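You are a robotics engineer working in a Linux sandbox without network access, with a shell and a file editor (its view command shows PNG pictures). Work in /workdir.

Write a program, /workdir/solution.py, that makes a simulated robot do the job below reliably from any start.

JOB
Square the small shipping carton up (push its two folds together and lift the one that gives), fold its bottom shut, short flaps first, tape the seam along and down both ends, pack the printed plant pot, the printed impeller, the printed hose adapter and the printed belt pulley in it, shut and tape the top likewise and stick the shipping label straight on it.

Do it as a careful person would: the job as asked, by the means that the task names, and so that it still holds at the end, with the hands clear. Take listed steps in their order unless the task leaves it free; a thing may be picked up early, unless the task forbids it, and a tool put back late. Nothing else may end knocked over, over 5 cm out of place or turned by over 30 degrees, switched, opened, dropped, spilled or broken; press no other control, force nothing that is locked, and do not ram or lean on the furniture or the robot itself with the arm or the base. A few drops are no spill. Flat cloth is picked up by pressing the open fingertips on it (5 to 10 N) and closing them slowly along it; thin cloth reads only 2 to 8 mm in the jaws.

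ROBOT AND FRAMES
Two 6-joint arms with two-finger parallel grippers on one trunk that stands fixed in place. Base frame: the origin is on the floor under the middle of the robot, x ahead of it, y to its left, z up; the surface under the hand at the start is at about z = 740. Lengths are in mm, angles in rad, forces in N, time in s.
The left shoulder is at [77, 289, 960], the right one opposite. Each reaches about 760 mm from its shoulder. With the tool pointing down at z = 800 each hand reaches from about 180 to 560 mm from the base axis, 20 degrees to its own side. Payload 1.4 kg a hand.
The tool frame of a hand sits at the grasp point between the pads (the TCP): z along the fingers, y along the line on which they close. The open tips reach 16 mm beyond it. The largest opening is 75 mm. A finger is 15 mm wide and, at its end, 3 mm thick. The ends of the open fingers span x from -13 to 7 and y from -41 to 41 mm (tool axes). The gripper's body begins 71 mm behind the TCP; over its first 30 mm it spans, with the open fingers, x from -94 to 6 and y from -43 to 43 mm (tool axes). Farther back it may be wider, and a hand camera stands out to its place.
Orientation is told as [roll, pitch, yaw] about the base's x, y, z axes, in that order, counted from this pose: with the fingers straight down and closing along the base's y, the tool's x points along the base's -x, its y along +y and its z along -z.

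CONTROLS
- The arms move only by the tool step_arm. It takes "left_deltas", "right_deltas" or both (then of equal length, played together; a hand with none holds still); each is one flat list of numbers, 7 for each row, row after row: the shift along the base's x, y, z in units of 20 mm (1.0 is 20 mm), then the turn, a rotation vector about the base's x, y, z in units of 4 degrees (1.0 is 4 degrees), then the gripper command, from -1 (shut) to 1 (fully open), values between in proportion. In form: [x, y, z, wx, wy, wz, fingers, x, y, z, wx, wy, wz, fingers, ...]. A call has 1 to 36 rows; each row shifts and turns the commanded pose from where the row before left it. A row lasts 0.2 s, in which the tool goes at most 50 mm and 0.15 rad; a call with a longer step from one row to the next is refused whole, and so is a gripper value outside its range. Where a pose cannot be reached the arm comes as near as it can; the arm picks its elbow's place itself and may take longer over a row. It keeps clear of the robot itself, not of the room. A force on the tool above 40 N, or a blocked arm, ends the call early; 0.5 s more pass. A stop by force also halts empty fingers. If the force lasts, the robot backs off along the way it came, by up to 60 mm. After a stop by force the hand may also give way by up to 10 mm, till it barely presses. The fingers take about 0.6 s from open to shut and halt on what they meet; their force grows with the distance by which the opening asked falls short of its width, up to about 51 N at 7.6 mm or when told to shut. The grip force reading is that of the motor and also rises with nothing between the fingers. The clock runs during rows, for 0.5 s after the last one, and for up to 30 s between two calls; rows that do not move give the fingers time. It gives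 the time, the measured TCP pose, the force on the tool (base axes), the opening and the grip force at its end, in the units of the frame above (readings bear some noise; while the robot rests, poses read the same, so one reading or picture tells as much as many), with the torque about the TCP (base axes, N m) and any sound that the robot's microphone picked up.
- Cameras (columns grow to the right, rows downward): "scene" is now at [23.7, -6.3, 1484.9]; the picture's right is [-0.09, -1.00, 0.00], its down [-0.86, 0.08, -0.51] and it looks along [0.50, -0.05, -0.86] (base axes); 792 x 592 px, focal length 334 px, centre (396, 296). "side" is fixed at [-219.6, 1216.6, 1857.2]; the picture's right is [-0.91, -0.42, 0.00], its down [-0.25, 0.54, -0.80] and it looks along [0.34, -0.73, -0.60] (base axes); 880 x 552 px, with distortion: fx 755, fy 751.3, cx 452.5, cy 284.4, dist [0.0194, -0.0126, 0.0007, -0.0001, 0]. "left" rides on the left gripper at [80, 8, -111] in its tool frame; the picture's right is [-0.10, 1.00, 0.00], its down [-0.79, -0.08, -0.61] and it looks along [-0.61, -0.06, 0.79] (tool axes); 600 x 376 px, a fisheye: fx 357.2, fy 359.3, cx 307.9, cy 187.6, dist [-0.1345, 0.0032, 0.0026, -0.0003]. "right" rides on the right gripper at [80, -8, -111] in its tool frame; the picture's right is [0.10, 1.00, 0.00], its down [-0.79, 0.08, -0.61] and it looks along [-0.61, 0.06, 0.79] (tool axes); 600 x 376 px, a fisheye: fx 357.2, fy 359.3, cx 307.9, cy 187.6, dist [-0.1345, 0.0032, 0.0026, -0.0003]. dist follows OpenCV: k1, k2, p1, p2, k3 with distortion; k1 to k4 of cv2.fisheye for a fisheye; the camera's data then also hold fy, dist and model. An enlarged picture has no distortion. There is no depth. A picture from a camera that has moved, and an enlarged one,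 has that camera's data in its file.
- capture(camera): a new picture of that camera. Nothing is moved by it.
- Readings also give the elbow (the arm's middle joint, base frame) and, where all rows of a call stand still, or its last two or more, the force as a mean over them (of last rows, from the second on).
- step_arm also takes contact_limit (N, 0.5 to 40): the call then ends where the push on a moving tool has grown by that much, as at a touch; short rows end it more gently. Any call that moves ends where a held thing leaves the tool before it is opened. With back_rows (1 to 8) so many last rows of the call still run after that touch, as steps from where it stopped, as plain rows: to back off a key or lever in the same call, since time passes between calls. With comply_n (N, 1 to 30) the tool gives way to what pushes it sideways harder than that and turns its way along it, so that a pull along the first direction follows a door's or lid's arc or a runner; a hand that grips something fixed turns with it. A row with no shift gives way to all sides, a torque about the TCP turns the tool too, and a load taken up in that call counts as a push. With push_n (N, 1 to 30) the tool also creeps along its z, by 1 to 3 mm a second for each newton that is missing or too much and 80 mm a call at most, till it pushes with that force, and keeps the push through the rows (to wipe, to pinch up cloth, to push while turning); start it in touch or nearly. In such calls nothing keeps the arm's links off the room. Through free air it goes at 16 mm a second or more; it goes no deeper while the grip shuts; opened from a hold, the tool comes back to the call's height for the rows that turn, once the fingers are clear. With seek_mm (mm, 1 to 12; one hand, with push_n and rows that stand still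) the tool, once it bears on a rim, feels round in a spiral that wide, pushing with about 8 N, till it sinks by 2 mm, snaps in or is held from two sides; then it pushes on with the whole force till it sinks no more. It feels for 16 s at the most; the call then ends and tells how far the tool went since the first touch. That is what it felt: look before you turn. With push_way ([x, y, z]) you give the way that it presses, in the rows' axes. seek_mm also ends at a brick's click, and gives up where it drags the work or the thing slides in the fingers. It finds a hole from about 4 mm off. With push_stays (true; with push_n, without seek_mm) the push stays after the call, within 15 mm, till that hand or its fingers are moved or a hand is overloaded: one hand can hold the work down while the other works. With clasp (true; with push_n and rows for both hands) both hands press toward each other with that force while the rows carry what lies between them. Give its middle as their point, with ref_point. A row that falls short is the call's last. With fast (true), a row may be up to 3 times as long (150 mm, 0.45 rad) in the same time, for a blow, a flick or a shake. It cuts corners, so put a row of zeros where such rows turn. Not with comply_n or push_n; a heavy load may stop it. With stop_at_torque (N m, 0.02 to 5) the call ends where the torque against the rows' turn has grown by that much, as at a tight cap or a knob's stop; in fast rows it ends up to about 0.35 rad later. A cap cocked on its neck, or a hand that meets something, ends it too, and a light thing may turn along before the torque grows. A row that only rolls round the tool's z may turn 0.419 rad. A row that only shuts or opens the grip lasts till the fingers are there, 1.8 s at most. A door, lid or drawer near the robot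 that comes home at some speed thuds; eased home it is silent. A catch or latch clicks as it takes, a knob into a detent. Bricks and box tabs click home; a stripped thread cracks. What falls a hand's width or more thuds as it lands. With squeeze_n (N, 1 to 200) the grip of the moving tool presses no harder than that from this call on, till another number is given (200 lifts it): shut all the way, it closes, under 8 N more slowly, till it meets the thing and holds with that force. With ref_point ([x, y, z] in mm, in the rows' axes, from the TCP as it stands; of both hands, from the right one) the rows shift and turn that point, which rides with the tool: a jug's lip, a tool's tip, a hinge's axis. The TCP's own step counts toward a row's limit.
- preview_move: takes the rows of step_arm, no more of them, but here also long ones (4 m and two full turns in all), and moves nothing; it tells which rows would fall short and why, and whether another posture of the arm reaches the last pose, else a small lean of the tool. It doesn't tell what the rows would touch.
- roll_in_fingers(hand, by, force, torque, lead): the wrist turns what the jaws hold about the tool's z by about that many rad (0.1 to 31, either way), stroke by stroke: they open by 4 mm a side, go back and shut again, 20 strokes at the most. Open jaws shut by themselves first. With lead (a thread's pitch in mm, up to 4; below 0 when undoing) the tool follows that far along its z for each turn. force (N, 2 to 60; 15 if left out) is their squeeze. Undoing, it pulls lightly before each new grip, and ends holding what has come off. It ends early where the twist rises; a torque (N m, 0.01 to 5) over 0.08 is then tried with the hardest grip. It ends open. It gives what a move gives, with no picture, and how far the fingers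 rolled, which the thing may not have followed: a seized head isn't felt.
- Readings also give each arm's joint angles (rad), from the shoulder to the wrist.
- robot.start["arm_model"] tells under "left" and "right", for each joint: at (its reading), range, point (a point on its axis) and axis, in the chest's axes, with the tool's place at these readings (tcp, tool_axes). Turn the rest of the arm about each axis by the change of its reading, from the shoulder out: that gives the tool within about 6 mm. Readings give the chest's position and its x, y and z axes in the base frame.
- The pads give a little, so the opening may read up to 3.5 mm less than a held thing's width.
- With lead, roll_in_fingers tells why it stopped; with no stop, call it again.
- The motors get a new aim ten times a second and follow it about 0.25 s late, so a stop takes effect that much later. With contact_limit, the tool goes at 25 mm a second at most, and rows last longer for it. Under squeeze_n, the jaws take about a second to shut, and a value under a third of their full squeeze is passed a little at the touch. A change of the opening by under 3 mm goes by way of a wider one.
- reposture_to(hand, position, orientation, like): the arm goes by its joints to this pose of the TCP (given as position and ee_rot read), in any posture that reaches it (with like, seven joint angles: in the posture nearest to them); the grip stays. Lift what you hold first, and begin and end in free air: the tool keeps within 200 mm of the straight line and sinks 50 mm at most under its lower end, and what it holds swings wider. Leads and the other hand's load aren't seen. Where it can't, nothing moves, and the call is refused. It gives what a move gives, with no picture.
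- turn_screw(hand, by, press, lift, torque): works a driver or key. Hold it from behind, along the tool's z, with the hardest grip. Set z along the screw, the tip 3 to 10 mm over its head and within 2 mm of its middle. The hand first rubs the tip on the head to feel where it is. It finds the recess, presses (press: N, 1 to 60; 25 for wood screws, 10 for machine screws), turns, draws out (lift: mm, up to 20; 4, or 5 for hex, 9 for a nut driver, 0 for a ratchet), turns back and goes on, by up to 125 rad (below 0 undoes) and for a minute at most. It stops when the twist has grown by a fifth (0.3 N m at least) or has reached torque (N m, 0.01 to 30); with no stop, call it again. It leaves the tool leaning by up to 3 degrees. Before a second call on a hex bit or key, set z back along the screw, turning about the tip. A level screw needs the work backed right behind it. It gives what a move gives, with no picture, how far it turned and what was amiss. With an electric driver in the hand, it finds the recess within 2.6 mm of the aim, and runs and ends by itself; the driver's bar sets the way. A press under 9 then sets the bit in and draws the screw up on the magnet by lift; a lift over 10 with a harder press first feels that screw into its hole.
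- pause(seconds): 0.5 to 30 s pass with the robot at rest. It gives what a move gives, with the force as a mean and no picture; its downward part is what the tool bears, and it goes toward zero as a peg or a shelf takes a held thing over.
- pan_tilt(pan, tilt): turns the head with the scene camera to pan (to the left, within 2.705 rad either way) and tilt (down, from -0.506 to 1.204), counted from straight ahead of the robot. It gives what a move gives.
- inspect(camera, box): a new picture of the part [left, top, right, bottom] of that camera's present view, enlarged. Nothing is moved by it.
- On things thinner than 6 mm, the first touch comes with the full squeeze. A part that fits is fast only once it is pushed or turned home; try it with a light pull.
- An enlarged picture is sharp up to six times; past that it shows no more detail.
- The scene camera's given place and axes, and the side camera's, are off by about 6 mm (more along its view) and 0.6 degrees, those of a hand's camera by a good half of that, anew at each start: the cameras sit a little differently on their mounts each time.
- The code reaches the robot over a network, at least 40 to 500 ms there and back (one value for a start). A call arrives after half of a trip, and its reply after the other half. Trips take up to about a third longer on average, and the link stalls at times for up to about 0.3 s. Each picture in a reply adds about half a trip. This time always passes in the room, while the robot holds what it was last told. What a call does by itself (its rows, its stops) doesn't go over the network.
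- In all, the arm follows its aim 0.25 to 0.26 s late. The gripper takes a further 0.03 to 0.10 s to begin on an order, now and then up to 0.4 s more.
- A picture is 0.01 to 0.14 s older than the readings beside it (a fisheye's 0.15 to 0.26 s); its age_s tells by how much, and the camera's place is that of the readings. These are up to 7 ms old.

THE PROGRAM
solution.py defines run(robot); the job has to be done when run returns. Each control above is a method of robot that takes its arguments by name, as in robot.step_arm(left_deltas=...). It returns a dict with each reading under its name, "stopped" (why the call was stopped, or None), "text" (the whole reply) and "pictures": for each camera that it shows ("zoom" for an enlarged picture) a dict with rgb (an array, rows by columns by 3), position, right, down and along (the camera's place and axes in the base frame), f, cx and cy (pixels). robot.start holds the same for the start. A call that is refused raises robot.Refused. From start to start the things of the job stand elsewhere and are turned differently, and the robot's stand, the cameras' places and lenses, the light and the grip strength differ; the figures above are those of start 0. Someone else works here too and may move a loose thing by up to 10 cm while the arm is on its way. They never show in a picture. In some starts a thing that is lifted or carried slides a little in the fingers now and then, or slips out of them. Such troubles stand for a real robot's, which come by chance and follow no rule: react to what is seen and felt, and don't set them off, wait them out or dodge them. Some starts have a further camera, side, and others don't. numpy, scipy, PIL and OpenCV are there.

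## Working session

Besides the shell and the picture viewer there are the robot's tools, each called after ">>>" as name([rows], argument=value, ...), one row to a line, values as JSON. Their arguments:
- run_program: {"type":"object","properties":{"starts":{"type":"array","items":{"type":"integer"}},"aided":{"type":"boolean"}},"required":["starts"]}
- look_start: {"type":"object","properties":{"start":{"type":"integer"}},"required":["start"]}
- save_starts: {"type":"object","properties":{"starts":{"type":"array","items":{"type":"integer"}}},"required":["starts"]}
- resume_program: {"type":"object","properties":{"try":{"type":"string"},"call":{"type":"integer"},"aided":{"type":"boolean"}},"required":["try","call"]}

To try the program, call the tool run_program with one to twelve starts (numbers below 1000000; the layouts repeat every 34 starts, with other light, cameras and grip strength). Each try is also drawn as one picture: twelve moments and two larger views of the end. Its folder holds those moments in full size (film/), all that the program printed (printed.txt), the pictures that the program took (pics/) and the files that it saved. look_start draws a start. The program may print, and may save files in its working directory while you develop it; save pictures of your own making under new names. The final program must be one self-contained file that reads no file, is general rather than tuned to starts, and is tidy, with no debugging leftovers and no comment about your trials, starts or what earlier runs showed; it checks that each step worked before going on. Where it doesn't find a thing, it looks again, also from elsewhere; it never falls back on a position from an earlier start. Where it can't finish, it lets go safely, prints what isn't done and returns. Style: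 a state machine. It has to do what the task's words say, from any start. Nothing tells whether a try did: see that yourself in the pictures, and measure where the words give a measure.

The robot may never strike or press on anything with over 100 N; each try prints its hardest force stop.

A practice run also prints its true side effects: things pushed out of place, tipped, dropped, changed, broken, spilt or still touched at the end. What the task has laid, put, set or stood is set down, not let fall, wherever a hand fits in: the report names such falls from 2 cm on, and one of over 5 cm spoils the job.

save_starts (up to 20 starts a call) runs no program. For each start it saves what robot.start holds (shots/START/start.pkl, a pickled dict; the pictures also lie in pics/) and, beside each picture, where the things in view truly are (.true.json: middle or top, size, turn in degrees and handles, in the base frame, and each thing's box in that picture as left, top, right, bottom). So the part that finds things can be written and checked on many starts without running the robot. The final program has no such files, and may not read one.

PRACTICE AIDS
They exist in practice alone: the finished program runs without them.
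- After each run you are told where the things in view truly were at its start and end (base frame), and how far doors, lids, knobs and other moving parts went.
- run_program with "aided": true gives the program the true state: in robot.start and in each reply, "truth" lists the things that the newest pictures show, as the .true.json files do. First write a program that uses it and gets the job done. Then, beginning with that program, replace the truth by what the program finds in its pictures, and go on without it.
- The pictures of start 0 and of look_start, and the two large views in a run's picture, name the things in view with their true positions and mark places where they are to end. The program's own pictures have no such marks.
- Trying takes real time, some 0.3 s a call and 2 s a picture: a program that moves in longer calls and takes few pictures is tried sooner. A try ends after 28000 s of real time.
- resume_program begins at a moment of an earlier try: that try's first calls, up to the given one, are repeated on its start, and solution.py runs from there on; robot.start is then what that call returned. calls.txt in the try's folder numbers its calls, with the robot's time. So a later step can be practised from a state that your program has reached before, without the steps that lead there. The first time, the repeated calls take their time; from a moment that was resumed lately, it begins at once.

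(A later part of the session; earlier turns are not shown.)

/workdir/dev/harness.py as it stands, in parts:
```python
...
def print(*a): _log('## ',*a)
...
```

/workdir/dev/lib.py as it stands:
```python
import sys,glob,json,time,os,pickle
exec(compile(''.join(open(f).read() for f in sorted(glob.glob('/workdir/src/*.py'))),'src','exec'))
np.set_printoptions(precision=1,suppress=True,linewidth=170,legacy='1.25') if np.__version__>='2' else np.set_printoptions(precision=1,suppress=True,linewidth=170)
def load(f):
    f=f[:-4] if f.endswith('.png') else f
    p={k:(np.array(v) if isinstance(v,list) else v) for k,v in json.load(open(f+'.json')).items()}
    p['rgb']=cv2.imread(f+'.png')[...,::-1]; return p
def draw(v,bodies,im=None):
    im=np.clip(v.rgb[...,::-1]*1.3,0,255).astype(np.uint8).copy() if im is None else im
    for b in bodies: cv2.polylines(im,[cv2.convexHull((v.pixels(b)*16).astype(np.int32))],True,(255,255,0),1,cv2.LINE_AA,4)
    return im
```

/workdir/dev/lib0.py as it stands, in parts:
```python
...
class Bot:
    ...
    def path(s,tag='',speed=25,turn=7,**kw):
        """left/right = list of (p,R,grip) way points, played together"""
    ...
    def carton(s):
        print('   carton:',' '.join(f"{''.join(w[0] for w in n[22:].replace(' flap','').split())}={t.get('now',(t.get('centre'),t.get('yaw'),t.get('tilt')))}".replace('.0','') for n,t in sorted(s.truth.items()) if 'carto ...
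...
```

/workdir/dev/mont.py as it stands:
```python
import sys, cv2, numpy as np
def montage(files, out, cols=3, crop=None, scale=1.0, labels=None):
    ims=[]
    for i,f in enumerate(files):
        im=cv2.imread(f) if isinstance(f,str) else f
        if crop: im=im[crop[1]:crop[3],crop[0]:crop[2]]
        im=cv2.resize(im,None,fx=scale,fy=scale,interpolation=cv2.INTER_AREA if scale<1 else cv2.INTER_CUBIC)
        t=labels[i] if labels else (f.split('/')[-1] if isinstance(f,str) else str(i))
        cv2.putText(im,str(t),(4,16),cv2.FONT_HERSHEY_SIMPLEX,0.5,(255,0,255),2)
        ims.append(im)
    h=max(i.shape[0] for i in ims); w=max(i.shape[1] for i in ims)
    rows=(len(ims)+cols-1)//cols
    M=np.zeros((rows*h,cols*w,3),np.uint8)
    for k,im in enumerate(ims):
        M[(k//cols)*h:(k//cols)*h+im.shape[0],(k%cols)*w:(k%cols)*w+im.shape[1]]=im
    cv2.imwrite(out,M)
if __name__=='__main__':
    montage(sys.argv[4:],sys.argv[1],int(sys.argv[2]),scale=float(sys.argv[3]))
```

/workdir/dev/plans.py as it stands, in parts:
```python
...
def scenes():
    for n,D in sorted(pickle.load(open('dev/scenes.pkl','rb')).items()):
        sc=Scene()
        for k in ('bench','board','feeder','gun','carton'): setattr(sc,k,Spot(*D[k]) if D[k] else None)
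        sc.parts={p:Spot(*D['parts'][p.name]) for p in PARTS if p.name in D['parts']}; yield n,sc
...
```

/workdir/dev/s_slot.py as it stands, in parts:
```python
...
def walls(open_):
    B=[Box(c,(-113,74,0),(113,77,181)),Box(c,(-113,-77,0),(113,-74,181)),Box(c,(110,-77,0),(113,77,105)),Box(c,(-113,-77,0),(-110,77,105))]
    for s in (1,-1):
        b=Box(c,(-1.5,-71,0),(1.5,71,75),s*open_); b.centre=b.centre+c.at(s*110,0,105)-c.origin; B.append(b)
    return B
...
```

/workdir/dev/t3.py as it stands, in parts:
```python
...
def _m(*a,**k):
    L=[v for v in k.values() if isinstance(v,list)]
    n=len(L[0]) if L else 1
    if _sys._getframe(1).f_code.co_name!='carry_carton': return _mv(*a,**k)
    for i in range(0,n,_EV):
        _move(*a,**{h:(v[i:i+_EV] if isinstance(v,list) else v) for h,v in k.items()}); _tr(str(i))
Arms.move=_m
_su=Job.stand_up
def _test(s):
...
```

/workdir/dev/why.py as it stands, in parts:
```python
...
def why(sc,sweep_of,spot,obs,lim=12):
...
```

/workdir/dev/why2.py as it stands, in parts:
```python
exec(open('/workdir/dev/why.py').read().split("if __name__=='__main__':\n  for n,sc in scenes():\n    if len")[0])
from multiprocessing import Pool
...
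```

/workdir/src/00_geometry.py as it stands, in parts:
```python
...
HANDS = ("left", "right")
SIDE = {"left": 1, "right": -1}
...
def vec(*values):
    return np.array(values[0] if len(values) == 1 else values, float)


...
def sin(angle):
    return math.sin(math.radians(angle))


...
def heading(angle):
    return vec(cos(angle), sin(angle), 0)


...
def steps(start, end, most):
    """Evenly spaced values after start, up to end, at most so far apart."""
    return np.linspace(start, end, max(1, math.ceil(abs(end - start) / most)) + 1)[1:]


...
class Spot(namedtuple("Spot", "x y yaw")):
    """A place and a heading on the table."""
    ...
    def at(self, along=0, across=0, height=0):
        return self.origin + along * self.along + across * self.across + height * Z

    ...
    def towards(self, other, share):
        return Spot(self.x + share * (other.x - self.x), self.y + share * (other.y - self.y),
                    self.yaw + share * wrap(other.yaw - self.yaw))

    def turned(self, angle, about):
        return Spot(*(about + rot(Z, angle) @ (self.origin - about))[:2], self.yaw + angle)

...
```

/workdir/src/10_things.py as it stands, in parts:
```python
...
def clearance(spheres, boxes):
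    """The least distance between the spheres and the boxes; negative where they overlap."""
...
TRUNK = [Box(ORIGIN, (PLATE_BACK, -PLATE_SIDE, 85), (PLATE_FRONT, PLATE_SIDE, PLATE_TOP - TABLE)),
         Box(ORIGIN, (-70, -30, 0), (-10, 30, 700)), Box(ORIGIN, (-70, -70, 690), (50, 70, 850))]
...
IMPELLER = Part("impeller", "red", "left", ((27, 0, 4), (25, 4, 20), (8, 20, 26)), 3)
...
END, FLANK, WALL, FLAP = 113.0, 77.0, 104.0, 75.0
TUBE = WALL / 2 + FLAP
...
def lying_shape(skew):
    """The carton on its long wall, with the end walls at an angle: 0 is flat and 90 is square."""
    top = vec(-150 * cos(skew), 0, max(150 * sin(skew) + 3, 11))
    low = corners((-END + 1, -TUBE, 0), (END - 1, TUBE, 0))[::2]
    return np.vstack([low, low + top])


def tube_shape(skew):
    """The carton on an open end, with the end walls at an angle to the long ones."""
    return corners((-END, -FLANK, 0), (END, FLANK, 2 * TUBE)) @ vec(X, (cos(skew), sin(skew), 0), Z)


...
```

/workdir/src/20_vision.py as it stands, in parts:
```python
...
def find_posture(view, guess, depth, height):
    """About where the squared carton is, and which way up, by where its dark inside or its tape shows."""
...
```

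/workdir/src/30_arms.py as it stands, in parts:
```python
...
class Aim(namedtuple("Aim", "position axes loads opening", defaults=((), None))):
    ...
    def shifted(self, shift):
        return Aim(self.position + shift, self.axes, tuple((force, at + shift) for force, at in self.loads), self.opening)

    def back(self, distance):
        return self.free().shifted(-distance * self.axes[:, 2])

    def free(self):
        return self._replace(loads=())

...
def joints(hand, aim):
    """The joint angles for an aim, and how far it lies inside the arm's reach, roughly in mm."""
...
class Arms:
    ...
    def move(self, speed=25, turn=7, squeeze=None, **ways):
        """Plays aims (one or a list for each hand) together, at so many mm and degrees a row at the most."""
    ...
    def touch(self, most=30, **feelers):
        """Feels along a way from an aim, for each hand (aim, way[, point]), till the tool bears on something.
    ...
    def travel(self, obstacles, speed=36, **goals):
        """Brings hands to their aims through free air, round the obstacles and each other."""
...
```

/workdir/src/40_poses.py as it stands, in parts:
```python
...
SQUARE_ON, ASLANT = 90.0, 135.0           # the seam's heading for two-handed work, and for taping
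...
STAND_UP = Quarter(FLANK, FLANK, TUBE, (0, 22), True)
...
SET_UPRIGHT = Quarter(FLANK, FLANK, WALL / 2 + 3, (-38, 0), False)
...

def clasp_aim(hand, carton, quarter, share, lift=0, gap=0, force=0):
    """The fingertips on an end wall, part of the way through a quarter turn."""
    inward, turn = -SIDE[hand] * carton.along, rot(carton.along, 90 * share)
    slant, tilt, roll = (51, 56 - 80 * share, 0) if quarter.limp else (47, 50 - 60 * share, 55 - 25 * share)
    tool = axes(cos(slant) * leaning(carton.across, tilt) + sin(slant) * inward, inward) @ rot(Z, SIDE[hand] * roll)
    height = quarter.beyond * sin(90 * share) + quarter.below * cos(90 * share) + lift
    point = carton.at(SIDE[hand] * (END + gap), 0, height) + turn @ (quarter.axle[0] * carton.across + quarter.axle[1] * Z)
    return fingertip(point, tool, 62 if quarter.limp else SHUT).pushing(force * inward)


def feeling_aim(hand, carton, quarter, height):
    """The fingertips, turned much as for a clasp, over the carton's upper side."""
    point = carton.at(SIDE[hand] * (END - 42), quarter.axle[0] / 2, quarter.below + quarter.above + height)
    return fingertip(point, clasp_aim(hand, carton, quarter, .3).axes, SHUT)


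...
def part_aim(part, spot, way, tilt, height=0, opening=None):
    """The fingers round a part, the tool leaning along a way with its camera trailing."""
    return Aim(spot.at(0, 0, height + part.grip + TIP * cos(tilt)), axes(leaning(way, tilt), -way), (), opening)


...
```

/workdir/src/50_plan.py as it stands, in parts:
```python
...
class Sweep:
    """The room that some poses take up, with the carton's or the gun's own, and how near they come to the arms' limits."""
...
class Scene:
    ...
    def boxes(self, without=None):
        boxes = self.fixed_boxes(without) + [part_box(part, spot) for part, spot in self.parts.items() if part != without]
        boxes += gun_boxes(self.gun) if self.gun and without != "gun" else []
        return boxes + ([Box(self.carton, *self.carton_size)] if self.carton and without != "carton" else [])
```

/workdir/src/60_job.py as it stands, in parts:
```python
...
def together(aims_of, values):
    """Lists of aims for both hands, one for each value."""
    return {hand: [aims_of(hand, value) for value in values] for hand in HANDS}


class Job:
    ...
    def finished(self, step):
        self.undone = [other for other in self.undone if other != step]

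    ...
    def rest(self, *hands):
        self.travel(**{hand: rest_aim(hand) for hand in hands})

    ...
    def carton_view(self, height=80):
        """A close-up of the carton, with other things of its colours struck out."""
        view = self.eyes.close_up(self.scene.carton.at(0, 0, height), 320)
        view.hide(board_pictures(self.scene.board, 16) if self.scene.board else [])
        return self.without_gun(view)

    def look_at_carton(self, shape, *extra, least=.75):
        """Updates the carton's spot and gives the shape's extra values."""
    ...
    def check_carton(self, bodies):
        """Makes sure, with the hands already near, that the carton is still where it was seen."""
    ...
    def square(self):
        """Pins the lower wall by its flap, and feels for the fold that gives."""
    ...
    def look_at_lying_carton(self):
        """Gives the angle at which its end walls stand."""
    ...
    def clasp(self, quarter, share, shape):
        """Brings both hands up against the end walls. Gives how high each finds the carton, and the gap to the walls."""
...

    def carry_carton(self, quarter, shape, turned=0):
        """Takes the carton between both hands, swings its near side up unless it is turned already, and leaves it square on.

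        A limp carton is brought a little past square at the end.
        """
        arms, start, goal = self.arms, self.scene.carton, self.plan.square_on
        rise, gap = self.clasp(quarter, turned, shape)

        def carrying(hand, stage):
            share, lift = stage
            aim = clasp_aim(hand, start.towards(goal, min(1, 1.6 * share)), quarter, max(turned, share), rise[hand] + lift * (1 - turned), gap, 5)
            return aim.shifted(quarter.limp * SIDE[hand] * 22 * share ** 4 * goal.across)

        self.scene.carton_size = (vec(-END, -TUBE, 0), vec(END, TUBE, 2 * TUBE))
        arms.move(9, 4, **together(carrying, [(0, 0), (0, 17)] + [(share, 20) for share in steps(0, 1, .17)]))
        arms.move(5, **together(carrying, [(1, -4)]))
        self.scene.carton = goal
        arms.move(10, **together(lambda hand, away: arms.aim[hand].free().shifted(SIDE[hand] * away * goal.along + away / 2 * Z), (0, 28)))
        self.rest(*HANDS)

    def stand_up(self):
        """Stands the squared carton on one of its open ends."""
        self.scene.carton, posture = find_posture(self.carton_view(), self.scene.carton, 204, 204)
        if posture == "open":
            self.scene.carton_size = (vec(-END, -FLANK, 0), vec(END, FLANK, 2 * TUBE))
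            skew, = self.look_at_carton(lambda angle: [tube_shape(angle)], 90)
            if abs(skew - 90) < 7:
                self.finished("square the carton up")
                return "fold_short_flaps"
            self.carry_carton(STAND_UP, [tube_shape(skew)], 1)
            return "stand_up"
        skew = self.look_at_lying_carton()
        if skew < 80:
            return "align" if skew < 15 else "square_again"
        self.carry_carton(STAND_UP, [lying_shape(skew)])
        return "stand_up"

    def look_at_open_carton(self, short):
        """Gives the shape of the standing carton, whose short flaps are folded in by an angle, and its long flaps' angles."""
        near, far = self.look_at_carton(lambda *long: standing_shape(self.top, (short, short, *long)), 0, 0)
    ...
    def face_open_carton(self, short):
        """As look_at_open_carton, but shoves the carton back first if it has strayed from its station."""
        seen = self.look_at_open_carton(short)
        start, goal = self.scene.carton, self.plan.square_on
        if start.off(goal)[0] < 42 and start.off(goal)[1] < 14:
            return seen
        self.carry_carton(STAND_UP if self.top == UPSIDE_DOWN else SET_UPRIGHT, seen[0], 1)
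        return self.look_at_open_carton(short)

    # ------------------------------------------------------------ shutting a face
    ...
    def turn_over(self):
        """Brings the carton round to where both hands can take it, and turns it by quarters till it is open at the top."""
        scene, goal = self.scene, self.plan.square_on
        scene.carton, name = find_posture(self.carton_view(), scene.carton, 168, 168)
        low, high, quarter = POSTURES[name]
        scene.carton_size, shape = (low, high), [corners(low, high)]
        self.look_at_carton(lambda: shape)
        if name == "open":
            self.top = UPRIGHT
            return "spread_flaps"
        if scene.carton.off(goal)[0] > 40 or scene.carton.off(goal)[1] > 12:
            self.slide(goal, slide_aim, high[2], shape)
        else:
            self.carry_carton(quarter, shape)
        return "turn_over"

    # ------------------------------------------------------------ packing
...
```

```bash
cd /workdir; cat > /tmp/e.py <<'E'
import sys; sys.path.insert(0,'/workdir/dev'); from ed import *
sub('40_poses','''def clasp_aim(hand, carton,''','''def by_end_wall(hand, carton, skew):
    """The spot at which a square carton would have the same end wall, on a hand's side, as the skewed one."""
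    return carton.turned(float(np.clip(skew - 90, SQUARE_ON - 12 - carton.yaw, SQUARE_ON + 12 - carton.yaw)), carton.at(SIDE[hand] * END))


def clasp_aim(hand, carton,''')
fn('60_job','clasp','''    def clasp(self, quarter, share, shape, spots):
        """Brings both hands up against the end walls. Gives how high each finds the carton, and the gap to the walls."""
        arms, rise = self.arms, dict.fromkeys(HANDS, -20 * share)

        def beside(hand, lift, gap):
            return clasp_aim(hand, spots[hand], quarter, share, lift + rise[hand], gap)

        def over(hand, height):
            return feeling_aim(hand, spots[hand], quarter, height + rise[hand])

        if quarter.limp or share:
            self.travel(**{hand: beside(hand, 25, 24) for hand in HANDS})
            self.check_carton(shape)
        else:
            self.travel(**{hand: over(hand, 40) for hand in HANDS})
            self.check_carton(shape)
            rise = {hand: -depth for hand, depth in arms.touch(**{hand: (over(hand, 4), -Z) for hand in HANDS}).items()}
            arms.move(15, **{hand: [over(hand, 18), beside(hand, quarter.above + 20, 24)] for hand in HANDS})
        arms.move(15, **{hand: beside(hand, 0, 22) for hand in HANDS})
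        return rise, 2 - sum(arms.touch(**{hand: (beside(hand, 0, 2), -SIDE[hand] * spots[hand].along) for hand in HANDS}).values()) / 2
''')
fn('60_job','carry_carton','''    def carry_carton(self, quarter, shape, turned=0, skew=90):
        """Takes the carton between both hands, swings its near side up unless it is turned already, and sets it down square on."""
        arms, goal = self.arms, self.plan.square_on
        starts = {hand: by_end_wall(hand, self.scene.carton, skew) for hand in HANDS}
        rise, gap = self.clasp(quarter, turned, shape, starts)

        def carrying(hand, stage):
            share, lift = stage
            return clasp_aim(hand, starts[hand].towards(goal, min(1, 1.6 * share)), quarter, max(turned, share), rise[hand] + lift * (1 - turned), gap, 5)

        self.scene.carton_size = (vec(-END, -TUBE, 0), vec(END, TUBE, 2 * TUBE))
        arms.move(9, 4, **together(carrying, [(0, 0), (0, 17)] + [(share, 20) for share in steps(0, 1, .17)]))
        arms.move(5, **together(carrying, [(1, -2)]))
        self.scene.carton = goal

    def unclasp(self):
        arms, along = self.arms, self.plan.square_on.along
        arms.move(10, **together(lambda hand, away: arms.aim[hand].free().shifted(SIDE[hand] * away * along + away / 2 * Z), (0, 28)))
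        self.rest(*HANDS)

    def look_at_tube(self):
        """Gives the angle between the walls of the carton that stands with both ends open."""
        return self.look_at_carton(lambda angle: [tube_shape(angle)], 90)[0]

    def true_up(self):
        """Shifts the hands that clasp the standing carton against each other, till its corners are square."""
        for _ in range(3):
            error = 91 - self.look_at_tube()
            if abs(error) < 2.5:
                break
            self.arms.move(4, **{hand: self.arms.aim[hand].shifted(SIDE[hand] * END * sin(error) * self.plan.square_on.across) for hand in HANDS})
''')
fn('60_job','stand_up','''    def stand_up(self):
        """Stands the squared carton on one of its open ends."""
        self.scene.carton, posture = find_posture(self.carton_view(), self.scene.carton, 204, 204)
        if posture == "open":
            self.scene.carton_size = (vec(-END, -FLANK, 0), vec(END, FLANK, 2 * TUBE))
            skew = self.look_at_tube()
            if abs(skew - 90) < 7:
                self.finished("square the carton up")
                return "fold_short_flaps"
            self.carry_carton(STAND_UP, [tube_shape(skew)], 1, skew)
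        else:
            skew = self.look_at_lying_carton()
            if skew < 80:
                return "align" if skew < 15 else "square_again"
            self.carry_carton(STAND_UP, [lying_shape(skew)])
        self.true_up()
        self.unclasp()
        return "stand_up"
''')
sub('60_job','''seen[0], 1)
''','''seen[0], 1)
        self.unclasp()
''')
sub('60_job','''            self.carry_carton(quarter, shape)
''','''            self.carry_carton(quarter, shape)
            self.unclasp()
''')
E
python3 /tmp/e.py; cat > /tmp/a.py <<'E'
exec(open('/workdir/dev/lib.py').read())
for x,y in ((400,-40),(427,0),(460,0)):
  for yaw in (70,75,80,85,90,95,100,105,110):
    c=Spot(x,y,yaw)
    print(x,y,yaw,[round(joints(h,clasp_aim(h,c,q,1,l,24))[1]) for h in HANDS for q,l in ((STAND_UP,5),(STAND_UP,-20),(SET_UPRIGHT,5))])
E
python3 /tmp/a.py; sed -n '/^def fit_carton/,/^class Eyes/p' src/20_vision.py
```

```text
400 -40 70 [-100, -91, 16, 38, 38, 133]
400 -40 75 [-35, -23, 54, 66, 66, 140]
400 -40 80 [11, 23, 85, 90, 90, 141]
400 -40 85 [50, 63, 117, 68, 83, 144]
400 -40 90 [72, 72, 141, 38, 51, 117]
400 -40 95 [45, 45, 140, 7, 20, 87]
400 -40 100 [14, 14, 114, -26, -13, 57]
400 -40 105 [-20, -20, 83, -66, -54, 24]
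400 -40 110 [-57, -57, 52, -121, -112, -13]
427 0 70 [-111, -102, -61, -10, -10, 92]
427 0 75 [-103, -94, 14, 23, 23, 122]
427 0 80 [-38, -25, 55, 53, 53, 140]
427 0 85 [7, 20, 85, 79, 79, 141]
427 0 90 [45, 59, 116, 45, 59, 116]
427 0 95 [79, 79, 141, 7, 20, 85]
427 0 100 [53, 53, 140, -38, -25, 55]
427 0 105 [23, 23, 122, -103, -94, 14]
427 0 110 [-10, -10, 92, -111, -102, -61]
460 0 70 [-111, -102, -61, -11, -11, 93]
460 0 75 [-102, -93, -50, 22, 22, 122]
460 0 80 [-93, -83, 21, 52, 52, 140]
460 0 85 [-30, -17, 52, 63, 76, 116]
460 0 90 [20, 33, 84, 20, 33, 84]
460 0 95 [63, 76, 116, -30, -17, 52]
460 0 100 [52, 52, 140, -93, -83, 21]
460 0 105 [22, 22, 122, -102, -93, -50]
460 0 110 [-11, -11, 93, -111, -102, -61]
def fit_carton(view, guess, shape, extra=(), reach=0):
    """Fits shape(*extra) to the picture near a guess; gives its spot, the extra values and the fit's quality."""
    match = Match(view, lambda v: [[Spot(*v[:3]).put(body) for body in shape(*v[3:])]], view.evidence(view.colour("card"), view.colour("black")))
    shifts = np.arange(-reach, reach + 1, 25) if reach else (-18, 0, 18)
    guesses = [(guess.x + x, guess.y + y, guess.yaw + yaw, *extra) for x in shifts for y in shifts for yaw in ((-20, 0, 20) if reach else (0,))]
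    values = match.best(guesses, (8, 8, 4) + (8,) * len(extra))
    return Spot(*values[:3]), values[3:], match.quality(values) - match.spill(values)


def find_posture(view, guess, depth, height):
    """About where the squared carton is, and which way up, by where its dark inside or its tape shows."""
    spot, _, quality = fit_carton(view, guess, lambda: [corners((-END, -depth / 2, 0), (END, depth / 2, height))], (), 100)
    top = view.silhouette([spot.put(corners((-95, -65, height), (95, 65, height)))]) & view.seen > 0
    near = view.silhouette([spot.put(corners((-95, depth / 2, 20), (95, depth / 2, 150)))]) & view.seen > 0
    if quality < .6 or min(top.sum(), near.sum()) < 100:
        raise Trouble("the carton was not found")
    _, saturation, value = view.hsv
    if np.percentile(value[top], 12) < .55 * np.percentile(value[top], 90):
        return spot, "open"
    stripes = [np.percentile(saturation[face], 88) - np.percentile(saturation[face], 25) for face in (top, near)]
    return spot, "upside down" if stripes[0] > .11 else "backwards" if stripes[1] > .11 else "lying"


def taped_share(view, carton, top):
    """The share of the seam on which the deeper colour of the tape shows."""
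    view.colour()
    lines = [[(along, across, top - 3) for along in range(-95, 96, 5)] for across in (-54, 0, 54)]
    near, seam, far = np.nan_to_num(view.sample(view.hsv[1], carton.put(lines)))
    return float((seam > np.median([near, far]) + .1).mean())


class Eyes:
```

```bash
cd /workdir; cat > /tmp/e.py <<'E'
import sys; sys.path.insert(0,'/workdir/dev'); from ed import *
fn('40_poses','by_end_wall','''def by_end_wall(hand, carton):
    """The spot at which a carton that stood square on would have its end wall, on a hand's side, in the same place."""
    return carton.turned(SQUARE_ON - carton.yaw, carton.at(SIDE[hand] * END))
''')
sub('60_job','shape, turned=0, skew=90):','shape, turned=0):')
sub('60_job','by_end_wall(hand, self.scene.carton, skew)','by_end_wall(hand, self.scene.carton)')
sub('60_job','[tube_shape(skew)], 1, skew)','[tube_shape(skew)], 1)')
E
python3 /tmp/e.py; sed -n '/^def by_end_wall/,/^def clasp_aim/p' src/40_poses.py; grep -n "def carry_carton" -B3 src/60_job.py;  ./mk fold_long_flaps "pass"
```

```text
def by_end_wall(hand, carton):
    """The spot at which a carton that stood square on would have its end wall, on a hand's side, in the same place."""
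    return carton.turned(SQUARE_ON - carton.yaw, carton.at(SIDE[hand] * END))


def clasp_aim(hand, carton, quarter, share, lift=0, gap=0, force=0):
456-        arms.move(15, **{hand: beside(hand, 0, 22) for hand in HANDS})
457-        return rise, 2 - sum(arms.touch(**{hand: (beside(hand, 0, 2), -SIDE[hand] * spots[hand].along) for hand in HANDS}).values()) / 2
458-
459:    def carry_carton(self, quarter, shape, turned=0):
04:51:03
```

>>> resume_program(try="077_start9", call=98, aided=true)

```text
start 9: the program ran to its end; ended at 252 s after 26 calls; force stops 0; side effects: none; picture: runs/080_start9/film.png
truly, at the start (base frame, mm): small shipping carton middle [380.0, 35.0, 742.0], turned -90.0 degrees; printed plant pot middle [262.0, 386.0, 764.0], turned -70.0 degrees; small shipping carton inside top [335.0, 35.0, 818.0], turned -90.0 degrees; printed impeller middle [272.0, 264.0, 753.0], turned -128.0 degrees; printed hose adapter middle [229.0, -287.0, 759.0], turned 144.0 degrees; printed belt pulley middle [264.0, -362.0, 751.0], turned -97.0 degrees; shipping label middle [492.0, 257.0, 815.0], turned -45.0 degrees; small shipping carton back bottom flap middle [291.0, -115.0, 751.0], turned to 0.0 degrees (shut 90.0, open 0.0); small shipping carton back wall middle [380.0, -115.0, 751.0], turned to 178.0 degrees (shut 90.0, open 0.0); small shipping carton back top flap middle [469.0, -115.0, 751.0], turned to 0.0 degrees (shut 90.0, open 0.0); small shipping carton left bottom flap middle [295.0, 70.0, 748.0], turned to 0.0 degrees (shut 90.0, open 0.0); small shipping carton left wall middle [380.0, 70.0, 748.0], turned to 2.0 degrees (shut 90.0, open 0.0); label feeder middle [511.0, 276.0, 777.0], turned -45.0 degrees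; small shipping carton front bottom flap middle [291.0, 35.0, 742.0], turned to 0.0 degrees (shut 90.0, open 0.0); small shipping carton left top flap middle [465.0, 70.0, 748.0], turned to 0.0 degrees (shut 90.0, open 0.0); small shipping carton front top flap middle [469.0, 35.0, 742.0], turned to 0.0 degrees (shut 90.0, open 0.0)
truly, at the end (base frame, mm): small shipping carton middle [302.0, -43.0, 866.0], turned -91.0 degrees; printed plant pot middle [262.0, 386.0, 764.0], turned -70.0 degrees; small shipping carton inside top [379.0, -45.0, 911.0], turned -91.0 degrees; printed impeller middle [272.0, 264.0, 753.0], turned -128.0 degrees; printed hose adapter middle [272.0, -431.0, 759.0], turned 164.0 degrees; printed belt pulley middle [264.0, -362.0, 751.0], turned -97.0 degrees; shipping label middle [492.0, 257.0, 815.0], turned -45.0 degrees; small shipping carton right bottom flap middle [377.0, -120.0, 904.0], turned to 104.3 degrees (shut 90.0, open 0.0); small shipping carton back bottom flap middle [456.0, -47.0, 955.0], turned to -0.8 degrees (shut 90.0, open 0.0); small shipping carton front bottom flap middle [301.0, -43.0, 955.0], turned to -1.3 degrees (shut 90.0, open 0.0); small shipping carton right wall middle [377.0, -157.0, 866.0], turned to 89.7 degrees (shut 90.0, open 0.0); small shipping carton left bottom flap middle [380.0, 30.0, 905.0], turned to 102.2 degrees (shut 90.0, open 0.0); small shipping carton back wall middle [456.0, -47.0, 866.0], turned to 90.3 degrees (shut 90.0, open 0.0); small shipping carton left wall middle [381.0, 67.0, 866.0], turned to 89.7 degrees (shut 90.0, open 0.0); small shipping carton right top flap middle [376.0, -157.0, 782.0], turned to -0.0 degrees (shut 90.0, open 0.0)
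truly, parts that move: small shipping carton back bottom flap turns from 90 (shut) to 0 (open) degrees: 0 at the start, -0.8 to 0 on the way, -0.8 at the end; small shipping carton back wall turns from 90 (shut) to 0 (open) degrees: 178 at the start, 86.8 to 178 on the way, 90.3 at the end; small shipping carton back top flap turns from 90 (shut) to 0 (open) degrees: 0 at the start, 0 to 0.7 on the way, 0.6 at the end; small shipping carton left bottom flap turns from 90 (shut) to 0 (open) degrees: 0 at the start, 0 to 168.8 on the way, 102.2 at the end; small shipping carton left wall turns from 90 (shut) to 0 (open) degrees: 2 at the start, 2 to 93.2 on the way, 89.7 at the end; small shipping carton front bottom flap turns from 90 (shut) to 0 (open) degrees: 0 at the start, -1.4 to 0 on the way, -1.3 at the end; small shipping carton left top flap turns from 90 (shut) to 0 (open) degrees: 0 at the start, 0 to 0.4 on the way, 0.4 at the end; small shipping carton front top flap turns from 90 (shut) to 0 (open) degrees: 0 at the start, 0 to 0.1 on the way, 0.1 at the end
```

```bash
cd /workdir; ./lg 080 "" | cut -c1-200
```

```text
=== /workdir/runs/080_start9
resumed /workdir/runs/077_start9/snap_100_recover.pkl 0.2 recover
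== recover call 100
#102 199s let_go:102 tra |l 391,300,1218 e-3,0,-2 F0,0,-2 w62.0
   > resync left -3,0,-2 -> -1,-1,-2 time_s: 200.3 left_position: [377.8, 299.6, 1222.3] left_ee_
#104 201s let_go:102 tra |r 394,-300,1219 e0,0,-1 F1,0,3 w62.0
   > resync right 0,0,-1 -> 0,1,-1 time_s: 202.0 left_position: [378.4, 300.2, 1223.5] left_ee_
== stand_up call 105
   > fit_carton #106 431,-42,88 [] q0.84 | C 329,-40,866 y-67.0 t90 in 399,-10,911 bb=0 bw=114 fb=0 lb=1 lw=65 rb=0 rw=65
   > find_posture #106 open
   > fit_carton #107 405,-42,114 [63.8] q0.98 | C 329,-40,866 y-67.0 t90 in 399,-10,911 bb=0 bw=114 fb=0 lb=1 lw=65 rb=0 rw=65
   > fit_carton #107 405,-42,114 [63.8] q0.98 | C 329,-40,866 y-67.0 t90 in 399,-10,911 bb=0 bw=114 fb=0 lb=1 lw=65 rb=0 rw=65
#108 209s clasp:449 tra |l 382,85,873 e2,0,1 F-1,0,1 w62.0 |r 478,-169,870 e5,0,-2 F-7,2,0 w62.0
   > fit_carton #109 404,-42,114 [] q0.99 | C 329,-40,866 y-67.0 t90 in 399,-10,911 bb=0 bw=114 fb=0 lb=1 lt=0 lw=65 rb=0 rt=0 rw=65
#110 210s clasp:456 cla |l 381,83,848 e2,1,1 F-5,0,2 w62.0 |r 473,-168,849 e0,0,2 F-6,1,1 w62.0
#111 212s clasp:457 tou |l 379,60,845 e-1,8,-2 F3,3,-1 w62.0 |r 478,-148,844 e4,-11,-3 F5,-4,0 w62.0
#112 215s carry_cart:470 car |l 398,73,848 e-2,-1,1 F-2,4,0 w62.0 |r 401,-153,845 e1,1,-2 F2,-6,-1 w62.0
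#113 216s carry_cart:471 car |l 398,73,848 e-2,-1,1 F-2,4,0 w62.0 |r 401,-153,845 e1,1,-2 F3,-5,-2 w62.0
   > fit_carton #114 380,-40,89 [92.7] q0.97 | C 302,-42,867 y-91.0 t89 in 377,-44,913 bb=0 bt=0 bw=86 lb=1 lt=0 lw=93 rb=0 rt=0 rw=93
#115 218s unclasp:476 unc |l 399,101,859 e-1,-1,-2 F-1,-1,-1 w62.0 |r 399,-181,860 e-1,1,-1 F-2,1,-2 w62.0
#116 224s unclasp:477 tra |l 395,298,1218 e1,-2,-2 F2,0,5 w62.0 |r 395,-300,1219 e1,0,-1 F0,0,0 w62.0
== stand_up call 116
   > fit_carton #117 403,-43,89 [] q0.94 | C 301,-41,866 y-92.0 t90 in 378,-43,911 bb=0 bw=86 fb=0 lb=1 lw=93 rb=0 rt=0 rw=93
   > find_posture #117 open
   > fit_carton #118 377,-39,88 [93.2] q0.96 | C 301,-41,866 y-92.0 t90 in 378,-43,911 bb=0 bw=86 fb=0 lb=1 lw=93 rb=0 rt=0 rw=93
   > fit_carton #118 377,-38,89 [93.5] q0.96 | C 301,-41,866 y-92.0 t90 in 378,-43,911 bb=0 bw=86 fb=0 lb=1 lw=93 rb=0 rt=0 rw=93
== fold_short_flaps call 118
   > fit_carton #119 377,-41,91 [-0.8 -1.5] q0.98 | C 301,-41,866 y-92.0 t90 in 378,-43,911 bb=0 bw=86 fb=0 lb=1 lw=93 rb=0 rt=0 rw=93
#120 229s fold_short:533 tra |l 376,110,965 e2,1,2 F0,0,2 w0.0 |r 379,-192,962 e0,-2,-1 F-7,4,-2 w0.0
   > fit_carton #121 377,-41,91 [] q0.98 | C 301,-41,866 y-92.0 t90 in 378,-43,911 bb=0 bw=86 fb=0 lb=1 lt=0 lw=93 rb=0 rt=0 rw=93
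#122 235s fold_short:535 fol |l 374,53,867 e-1,4,1 F-6,2,-1 w0.0 |r 376,-132,868 e-2,-2,2 F3,5,3 w0.0
#124 246s fold_short:539 fol |l 376,28,943 e1,1,0 F-4,0,-2 w0.0 |r 378,-109,941 e1,0,-2 F-1,0,-2 w0.0
#125 247s fold_short:540 fol |l 375,73,985 e1,0,-3 F-9,1,-5 w0.0 |r 379,-154,983 e0,0,-5 F-5,0,-5 w0.0
#126 251s fold_short:541 tra |l 394,298,1220 e0,-2,0 F1,1,6 w0.0 |r 394,-298,1218 e0,2,-2 F-2,-4,-4 w0.0
== fold_long_flaps call 126
== stopped
```

```bash
cd /workdir; ./lg 077 start1 | grep -v resync | cut -c1-220 | head -40; python3 - <<'E'
import pickle
print(pickle.load(open('/workdir/runs/077_start1/scene.pkl','rb')))
E
ls runs/077_start1/film; python3 dev/mont.py view/a.png 2 0.9 runs/077_start1/film/0[12]*.png $(ls runs/077_start1/pics/*scene.png | head -2)
```

```text
=== /workdir/runs/077_start1
== survey call 0
#1 3s survey:199 tra |l 394,300,1219 e0,0,-1 F1,0,1 w0.0 |r 395,-299,1218 e1,1,-2 F0,1,1 w0.0
   > find_flat #5 352,68,177 | 350,69,742 y-3.0 t0
   > find_gun #6 552,-330,4 | None
   > find_gun #7 554,-330,4 | None
   > find_label #8 363,294,-161 | 364,294,815 y-72.0 t0
plan 446,-60,90 386,-40,90 446,-80,135 248,-384,-100 bench 198,442,0 board 638,-14,2 mount [ 6.6 -1.9 -9.4  0.   0.5  0.3]
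== make_room call 8
#9 14s reach_roun:241 tra |l 270,297,812 e4,2,3 F2,2,3 w74.7
   > refine_part #11 impeller 257,297,0 from 261,305,0 | 262,307,753 y165.0 t0
   ! stopped in row 4 (left hand): the force on the tool passed its limit at 63 N (the readings are from after the stop); the commanded pose is now the measured one
#12 17s reach_roun:252 rea |l 271,293,812 e0,0,0 F-4,4,2 w74.7
##  make_room: the move ended early: stopped in row 4 (left hand): the force on the tool passed its limit at 63 N (the readings are from after the stop); the commanded pose is now the measur
== recover call 12
#14 20s draw_back:116 dra |l 263,302,857 e-3,0,-5 F0,-2,-3 w74.7
#15 24s let_go:102 tra |l 392,302,1213 e-2,2,-7 F-2,3,-5 w74.7
#17 26s let_go:102 tra |r 395,-299,1218 e1,1,-2 F0,1,1 w0.0
== make_room call 19
##  make_room: something stands where the hand is to go
== recover call 19
#21 30s let_go:102 tra |l 394,300,1220 e0,0,0 F1,1,1 w74.7
#23 32s let_go:102 tra |r 395,-300,1219 e1,0,-1 F1,1,0 w0.0
== make_room call 25
#26 38s reach_roun:241 tra |l 266,297,810 e0,0,1 F0,-2,1 w74.7
   > refine_part #28 impeller 257,298,0 from 260,307,0 | 262,307,753 y165.0 t0
   ! stopped in row 4 (left hand): the force on the tool passed its limit at 45 N (the readings are from after the stop); the commanded pose is now the measured one
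#29 40s reach_roun:252 rea |l 268,296,809 e0,0,0 F-3,0,4 w74.7
##  make_room: the move ended early: stopped in row 4 (left hand): the force on the tool passed its limit at 45 N (the readings are from after the stop); the commanded pose is now the measur
== recover call 29
#31 44s draw_back:116 dra |l 262,298,856 e-2,-3,-4 F2,3,0 w74.7
#32 47s let_go:102 tra |l 394,301,1213 e0,1,-7 F0,3,-5 w74.7
#34 49s let_go:102 tra |r 395,-300,1219 e1,0,-1 F0,1,0 w0.0
== make_room call 36
##  make_room: something stands where the hand is to go
== recover call 36
#38 54s let_go:102 tra |l 394,301,1217 e0,1,-3 F0,0,-1 w74.7
#40 56s let_go:102 tra |r 394,-300,1219 e0,0,-1 F-1,2,0 w0.0
== make_room call 42
#43 61s reach_roun:241 tra |l 265,296,810 e1,2,1 F-1,-3,3 w74.7
{'bench': (np.float64(198.2390242529359), np.float64(442.0448300022608), -0.01383403679811579), 'board': (np.float64(637.5608958570475), np.float64(-13.684072357145343), np.float64(1.9577045411620018)), 'feeder': (np.float64(388.0470028398558), np.float64(302.0412471038192), np.float64(-161.29838440156095)), 'gun': (np.float64(554.327116080187), np.float64(-330.4405082905946), np.float64(4.327633927577342)), 'carton': (np.float64(351.51758911889004), np.float64(67.60660901865533), np.float64(177.2173039942681)), 'parts': {'impeller': (np.float64(260.7522958491947), np.float64(304.98762333499695), 0), 'belt pulley': (np.float64(312.88529340247555), np.float64(-377.3648012511279), 0), 'hose adapter': (np.float64(393.3237534370041), np.float64(-201.04400639187094), 0), 'plant pot': (np.float64(330.52395482280315), np.float64(438.44097023681866), 0)}}
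00_0s.png
01_6s.png
02_21s.png
03_33s.png
04_44s.png
05_56s.png
06_62s.png
07_74s.png
08_90s.png
09_97s.png
10_112s.png
11_126s.png
```

View /workdir/view/a.png

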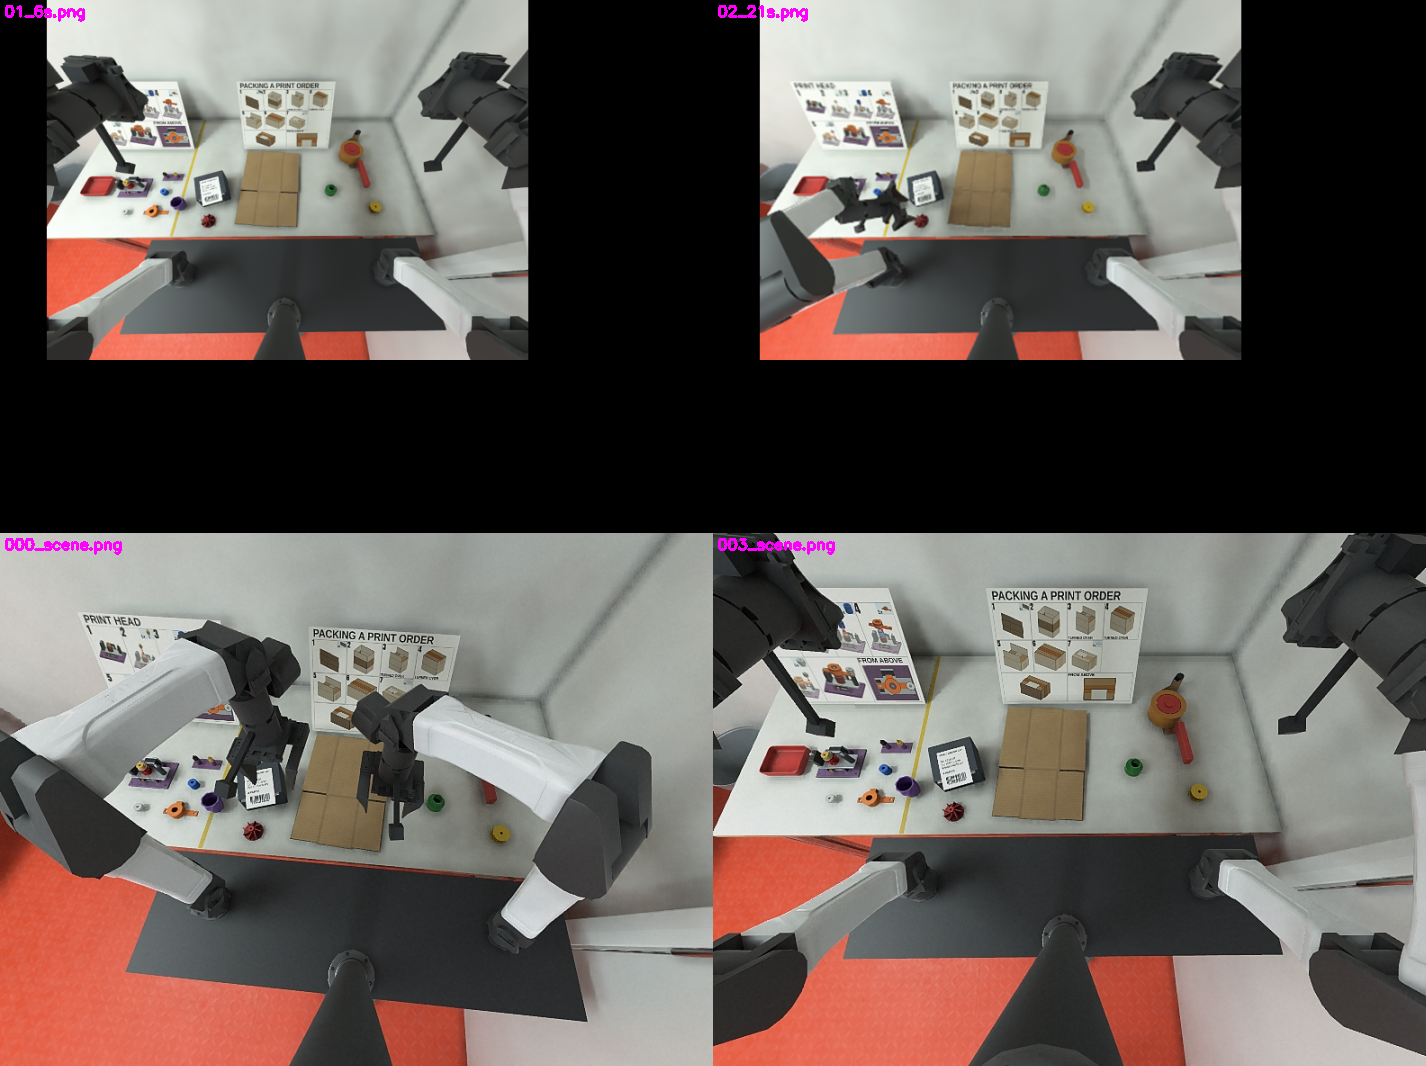

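```bash
cd /workdir; cat dev/why.py; cat > /tmp/a.py <<'E'
exec(open('/workdir/dev/why.py').read())
S=scenes()
sc=S[1] if isinstance(S,dict) else None
print(type(S))
E
python3 /tmp/a.py; cat dev/why2.py
```

```text
exec(open('/workdir/dev/plans.py').read().split("if __name__")[0])
I=lambda v:','.join('%d'%x for x in v)
def why(sc,sweep_of,spot,obs,lim=12):
    got=[]; init=Sweep.__init__
    def spy(s,poses,*cl): got.append((list(poses),cl)); init(s,poses,*cl)
    Sweep.__init__=spy; sweep_of(spot); Sweep.__init__=init
    poses,cl=got[0]; o=[]
    for i,p in enumerate(poses):
        s=Sweep([p]); cs=[clearance(s.spheres,[b]) for b in obs]; k=int(np.argmin(cs)); tr=clearance(s.spheres,TRUNK)
        if s.reach<lim+8 or cs[k]<lim or tr<lim: o.append('%d%s r%d t%d b%d:%d'%(i,p[0][0],s.reach,tr,k,cs[k]))
    for c in cl:
        cs=[clearance(c,[b]) for b in obs]; k=int(np.argmin(cs))
        if cs[k]<lim: o.append('cloud b%d:%d'%(k,cs[k]))
    return ' | '.join(o)
if __name__=='__main__':
  for n,sc in scenes():
    if len(sys.argv)>1 and str(n) not in sys.argv[1:]: continue
    pl=Plan(sc); obs=pl.fixed+gun_boxes(sc.gun)
    print(n,'feeder',I(sc.feeder),'board',sc.board and I(sc.board))
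    for nm,f,s in (('sq',squaring_sweep,pl.squaring),('on',square_on_sweep,pl.square_on),('tp',taping_sweep,pl.taping)): print('   ',nm,I(s),why(sc,f,s,obs if nm!='tp' else pl.fixed))
0 feeder 544,291,-147 board 625,-40,5
    sq 470,-60,90 4r r121 t67 b9:-10 | cloud b10:-8
    on 394,-20,90 
    tp 446,-80,135 
1 feeder 388,302,-160 board 638,-13,1
    sq 446,-60,90 0l r146 t11 b7:207 | 4r r144 t70 b9:-14 | cloud b10:-11
    on 386,-40,90 13l r140 t72 b7:11
    tp 454,-80,135 
2 feeder 523,325,-149 board 630,118,0
    sq 446,-20,90 0l r184 t11 b8:263 | 4r r154 t71 b9:1 | cloud b10:-11
    on 394,-20,90 
    tp 446,-80,135 
3 feeder 658,284,-144 board 709,-58,4
    sq 500,0,90 
    on 438,0,90 
    tp 476,-60,135 
5 feeder 637,187,-137 board 768,-88,-1
    sq 492,-80,90 cloud b8:7
    on 438,0,90 
    tp 476,-60,135 
6 feeder 568,321,-135 board 566,-15,-10
    sq 424,100,90 0l r101 t-10 b8:246 | cloud b6:-4 | cloud b7:11 | cloud b7:-5 | cloud b8:-3
    on 394,0,90 
    tp 402,-120,135 2l r82 t4 b6:212 | 8r r80 t0 b1:161 | cloud b6:6
7 feeder 788,-130,-156 board 609,-434,-43
    sq 500,-160,90 cloud b6:-1
    on 476,-100,90 2l r15 t61 b7:205 | 3l r10 t62 b3:235 | 4l r18 t57 b3:178 | 15l r-12 t47 b8:244 | 16r r-52 t48 b6:98 | 17r r-62 t44 b6:77 | 21r r14 t56 b6:100 | 26r r17 t74 b1:180 | 30l r-70 t44 b8:249 | 31l r-33 t54 b8:275
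    tp 514,-140,135 3l r2 t58 b8:243 | 11l r-32 t58 b8:293 | 12l r19 t60 b8:199 | 14r r18 t67 b6:111
8 feeder 584,297,-133 board 694,-44,0
    sq 484,-60,90 4r r108 t65 b9:-2 | cloud b10:-11
    on 410,0,90 
    tp 446,-80,135 
9 feeder 510,275,-135 board 637,-62,1
    sq 446,-80,90 0l r126 t11 b9:226 | 4r r138 t69 b9:-6 | cloud b10:-11
    on 378,-40,90 
    tp 446,-80,135 
10 feeder 617,348,-100 board 757,33,2
    sq 468,20,90 
    on 416,0,90 
    tp 446,-80,135 
11 feeder 560,275,-135 board 702,-48,0
    sq 446,-20,90 0l r184 t11 b8:261 | cloud b10:-1
    on 386,-20,90 
    tp 446,-80,135 
12 feeder 618,349,-136 board 721,3,2
    sq 506,60,90 4r r103 t65 b9:11
    on 438,0,90 
    tp 484,-40,135 
13 feeder 590,238,-112 board 726,-98,0
    sq 470,-60,90 
    on 410,0,90 
    tp 446,-80,135 
14 feeder 570,318,-164 board 740,62,-7
    sq 462,40,90 
    on 408,0,90 
    tp 454,-80,135 
15 feeder 611,326,-135 board 735,-1,1
    sq 470,20,90 cloud b10:1
    on 410,0,90 
    tp 446,-80,135 
16 feeder 588,352,-126 board 670,29,-12
    sq 476,40,90 4r r132 t68 b10:11
    on 410,0,90 
    tp 446,-80,135 
17 feeder 622,315,-162 board 730,8,4
    sq 492,0,90 4r r113 t66 b9:6 | cloud b10:-11
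    on 410,0,90 
    tp 446,-80,135 
18 feeder 611,326,-135 board 714,-11,0
    sq 460,-60,90 4r r131 t68 b9:0 | cloud b9:-11
    on 410,0,90 
    tp 446,-80,135 
19 feeder 599,352,-163 board 685,-49,0
    sq 498,40,90 4r r110 t66 b10:11
    on 410,0,90 
    tp 446,-80,135 
20 feeder 616,258,-127 board 695,-64,2
    sq 454,-80,90 cloud b10:-11
    on 410,0,90 
    tp 446,-80,135 
21 feeder 561,276,-135 board 676,-60,1
    sq 454,0,90 4r r150 t70 b10:6 | cloud b8:11
    on 394,-20,90 
    tp 446,-80,135 
22 feeder 717,286,-99 board 786,-16,2
    sq 484,40,90 
    on 438,0,90 
    tp 476,-60,135 
23 feeder 660,375,-135 board 781,29,2
    sq 484,80,90 cloud b10:7
    on 438,0,90 
    tp 484,-40,135 
24 feeder 672,333,-105 board 755,13,-2
    sq 514,40,90 
    on 410,0,90 
    tp 446,-60,135 
25 feeder 560,202,-167 board 589,-105,3
    sq 446,-160,90 0l r48 t11 b9:218 | 4r r103 t65 b9:-20 | 7r r68 t71 b9:11 | cloud b10:-11
    on 378,-20,90 
    tp 424,-100,135 
26 feeder 680,269,-130 board 766,-62,4
    sq 484,0,90 
    on 430,0,90 
    tp 476,-60,135 
27 feeder 735,328,-156 board 778,-21,0
    sq 514,60,90 
    on 416,0,90 
    tp 446,-80,135 
28 feeder 548,294,-99 board 602,-34,-5
    sq 446,0,90 0l r194 t11 b8:252
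    on 402,-20,90 
    tp 416,-120,135 2l r83 t11 b8:233
29 feeder 612,291,-118 board 626,-44,9
    sq 446,0,90 0l r194 t11 b8:298
    on 410,0,90 
    tp 446,-80,135 
30 feeder 610,325,-135 board 752,-10,0
    sq 498,-40,90 4r r99 t64 b9:-5 | cloud b10:-11
    on 416,0,90 
    tp 446,-80,135 
31 feeder 739,375,-173 board 725,30,8
    sq 498,100,90 
    on 446,0,90 30l r15 t58 b9:229
    tp 490,-40,135 
32 feeder 660,325,-135 board 812,-21,1
    sq 530,20,90 cloud b10:2
    on 446,0,90 30l r15 t58 b10:246
    tp 490,-40,135 
33 feeder 593,327,-118 board 682,-11,0
    sq 460,0,90 
    on 410,0,90 
    tp 446,-80,135 
<class 'generator'>
exec(open('/workdir/dev/why.py').read().split("if __name__=='__main__':\n  for n,sc in scenes():\n    if len")[0])
from multiprocessing import Pool
def one(a):
    n,sc=a; pl=Plan(sc); o=''
    for nm,f,s in (('sq',squaring_sweep,pl.squaring),('on',square_on_sweep,pl.square_on),('tp',taping_sweep,pl.taping)):
        w=why(sc,f,s,pl.fixed,4)
        if w and nm in sys.argv[1]: o+=' %s %s: %s;'%(nm,I(s),w)
    g=pl.parking; sw=gun_sweep(g,pl.grips)
    if 'pk' in sys.argv[1]:
        o+=' pk %s r%d t%d f%d w%d home%d'%(I(g),sw.reach,clearance(sw.spheres,TRUNK),clearance(sw.spheres,pl.fixed),clearance(pl.work,gun_boxes(g)),clearance(gun_sweep(sc.gun,pl.grips[:1]).spheres,[Box(pl.taping,(-END,-FLANK,0),(END,FLANK,UPRIGHT))]))
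    if 'pa' in sys.argv[1]:
        for p in PARTS:
            if p not in sc.parts: continue
            h,s=pl.better_spot(p)
            if s:
                gc=best_grasp(h,p,sc.parts[p],TILTS,sc.boxes(p))[2]; sc.parts[p]=s
                o+=' %s>%s'%(p.name[:3],h[0])+('(g%d)'%gc if gc>150 else '')
        for p in sc.parts:
            c=pl.part_cost(p,sc.parts[p])
            if c>220: o+=' !%s%d@%s'%(p.name[:3],c,I(sc.parts[p][:2]))
    return '%d%s'%(n,o)
S=[s for s in scenes() if len(sys.argv)<3 or str(s[0]) in sys.argv[2:]]
def go(i): return one(S[i])
with Pool(2) as p: print('\n'.join(p.map(go,range(len(S)))))
```

```bash
cd /workdir; cat > /tmp/a.py <<'E'
exec(open('/workdir/dev/why.py').read().split("if __name__=='__main__':\n  for n,sc in scenes():\n    if len")[0])
sc=dict(scenes())[1]; spot=sc.parts[IMPELLER]; obs=sc.boxes(IMPELLER)
for tilt in (0,8,20,35,47):
  print(tilt,end=': ')
  for way in range(-105,106,15):
    a=part_aim(IMPELLER,spot,heading(way),tilt,opening=70)
    s0=Sweep([('left',a)]); v=Sweep([('left',a.shifted(h*Z)) for h in (25,50,70)]); x=Sweep([('left',a.back(h)) for h in (25,50,70)])
    c=lambda s:min(clearance(s.spheres,obs),clearance(s.spheres,TRUNK)-12,s.reach)
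    if c(s0)>-5: print('%d:%d/%d/%d'%(way,c(s0),c(v),c(x)),end='  ')
  print()
E
python3 /tmp/a.py
```

```text
0: 105:-4/-2/-2  
8: 
20: 
35: 
47: -60:1/-3/-1  -45:-2/-24/-20  45:-2/-24/-30  
```

```bash
cd /workdir; ./mk none
```

```text
04:54:54
```

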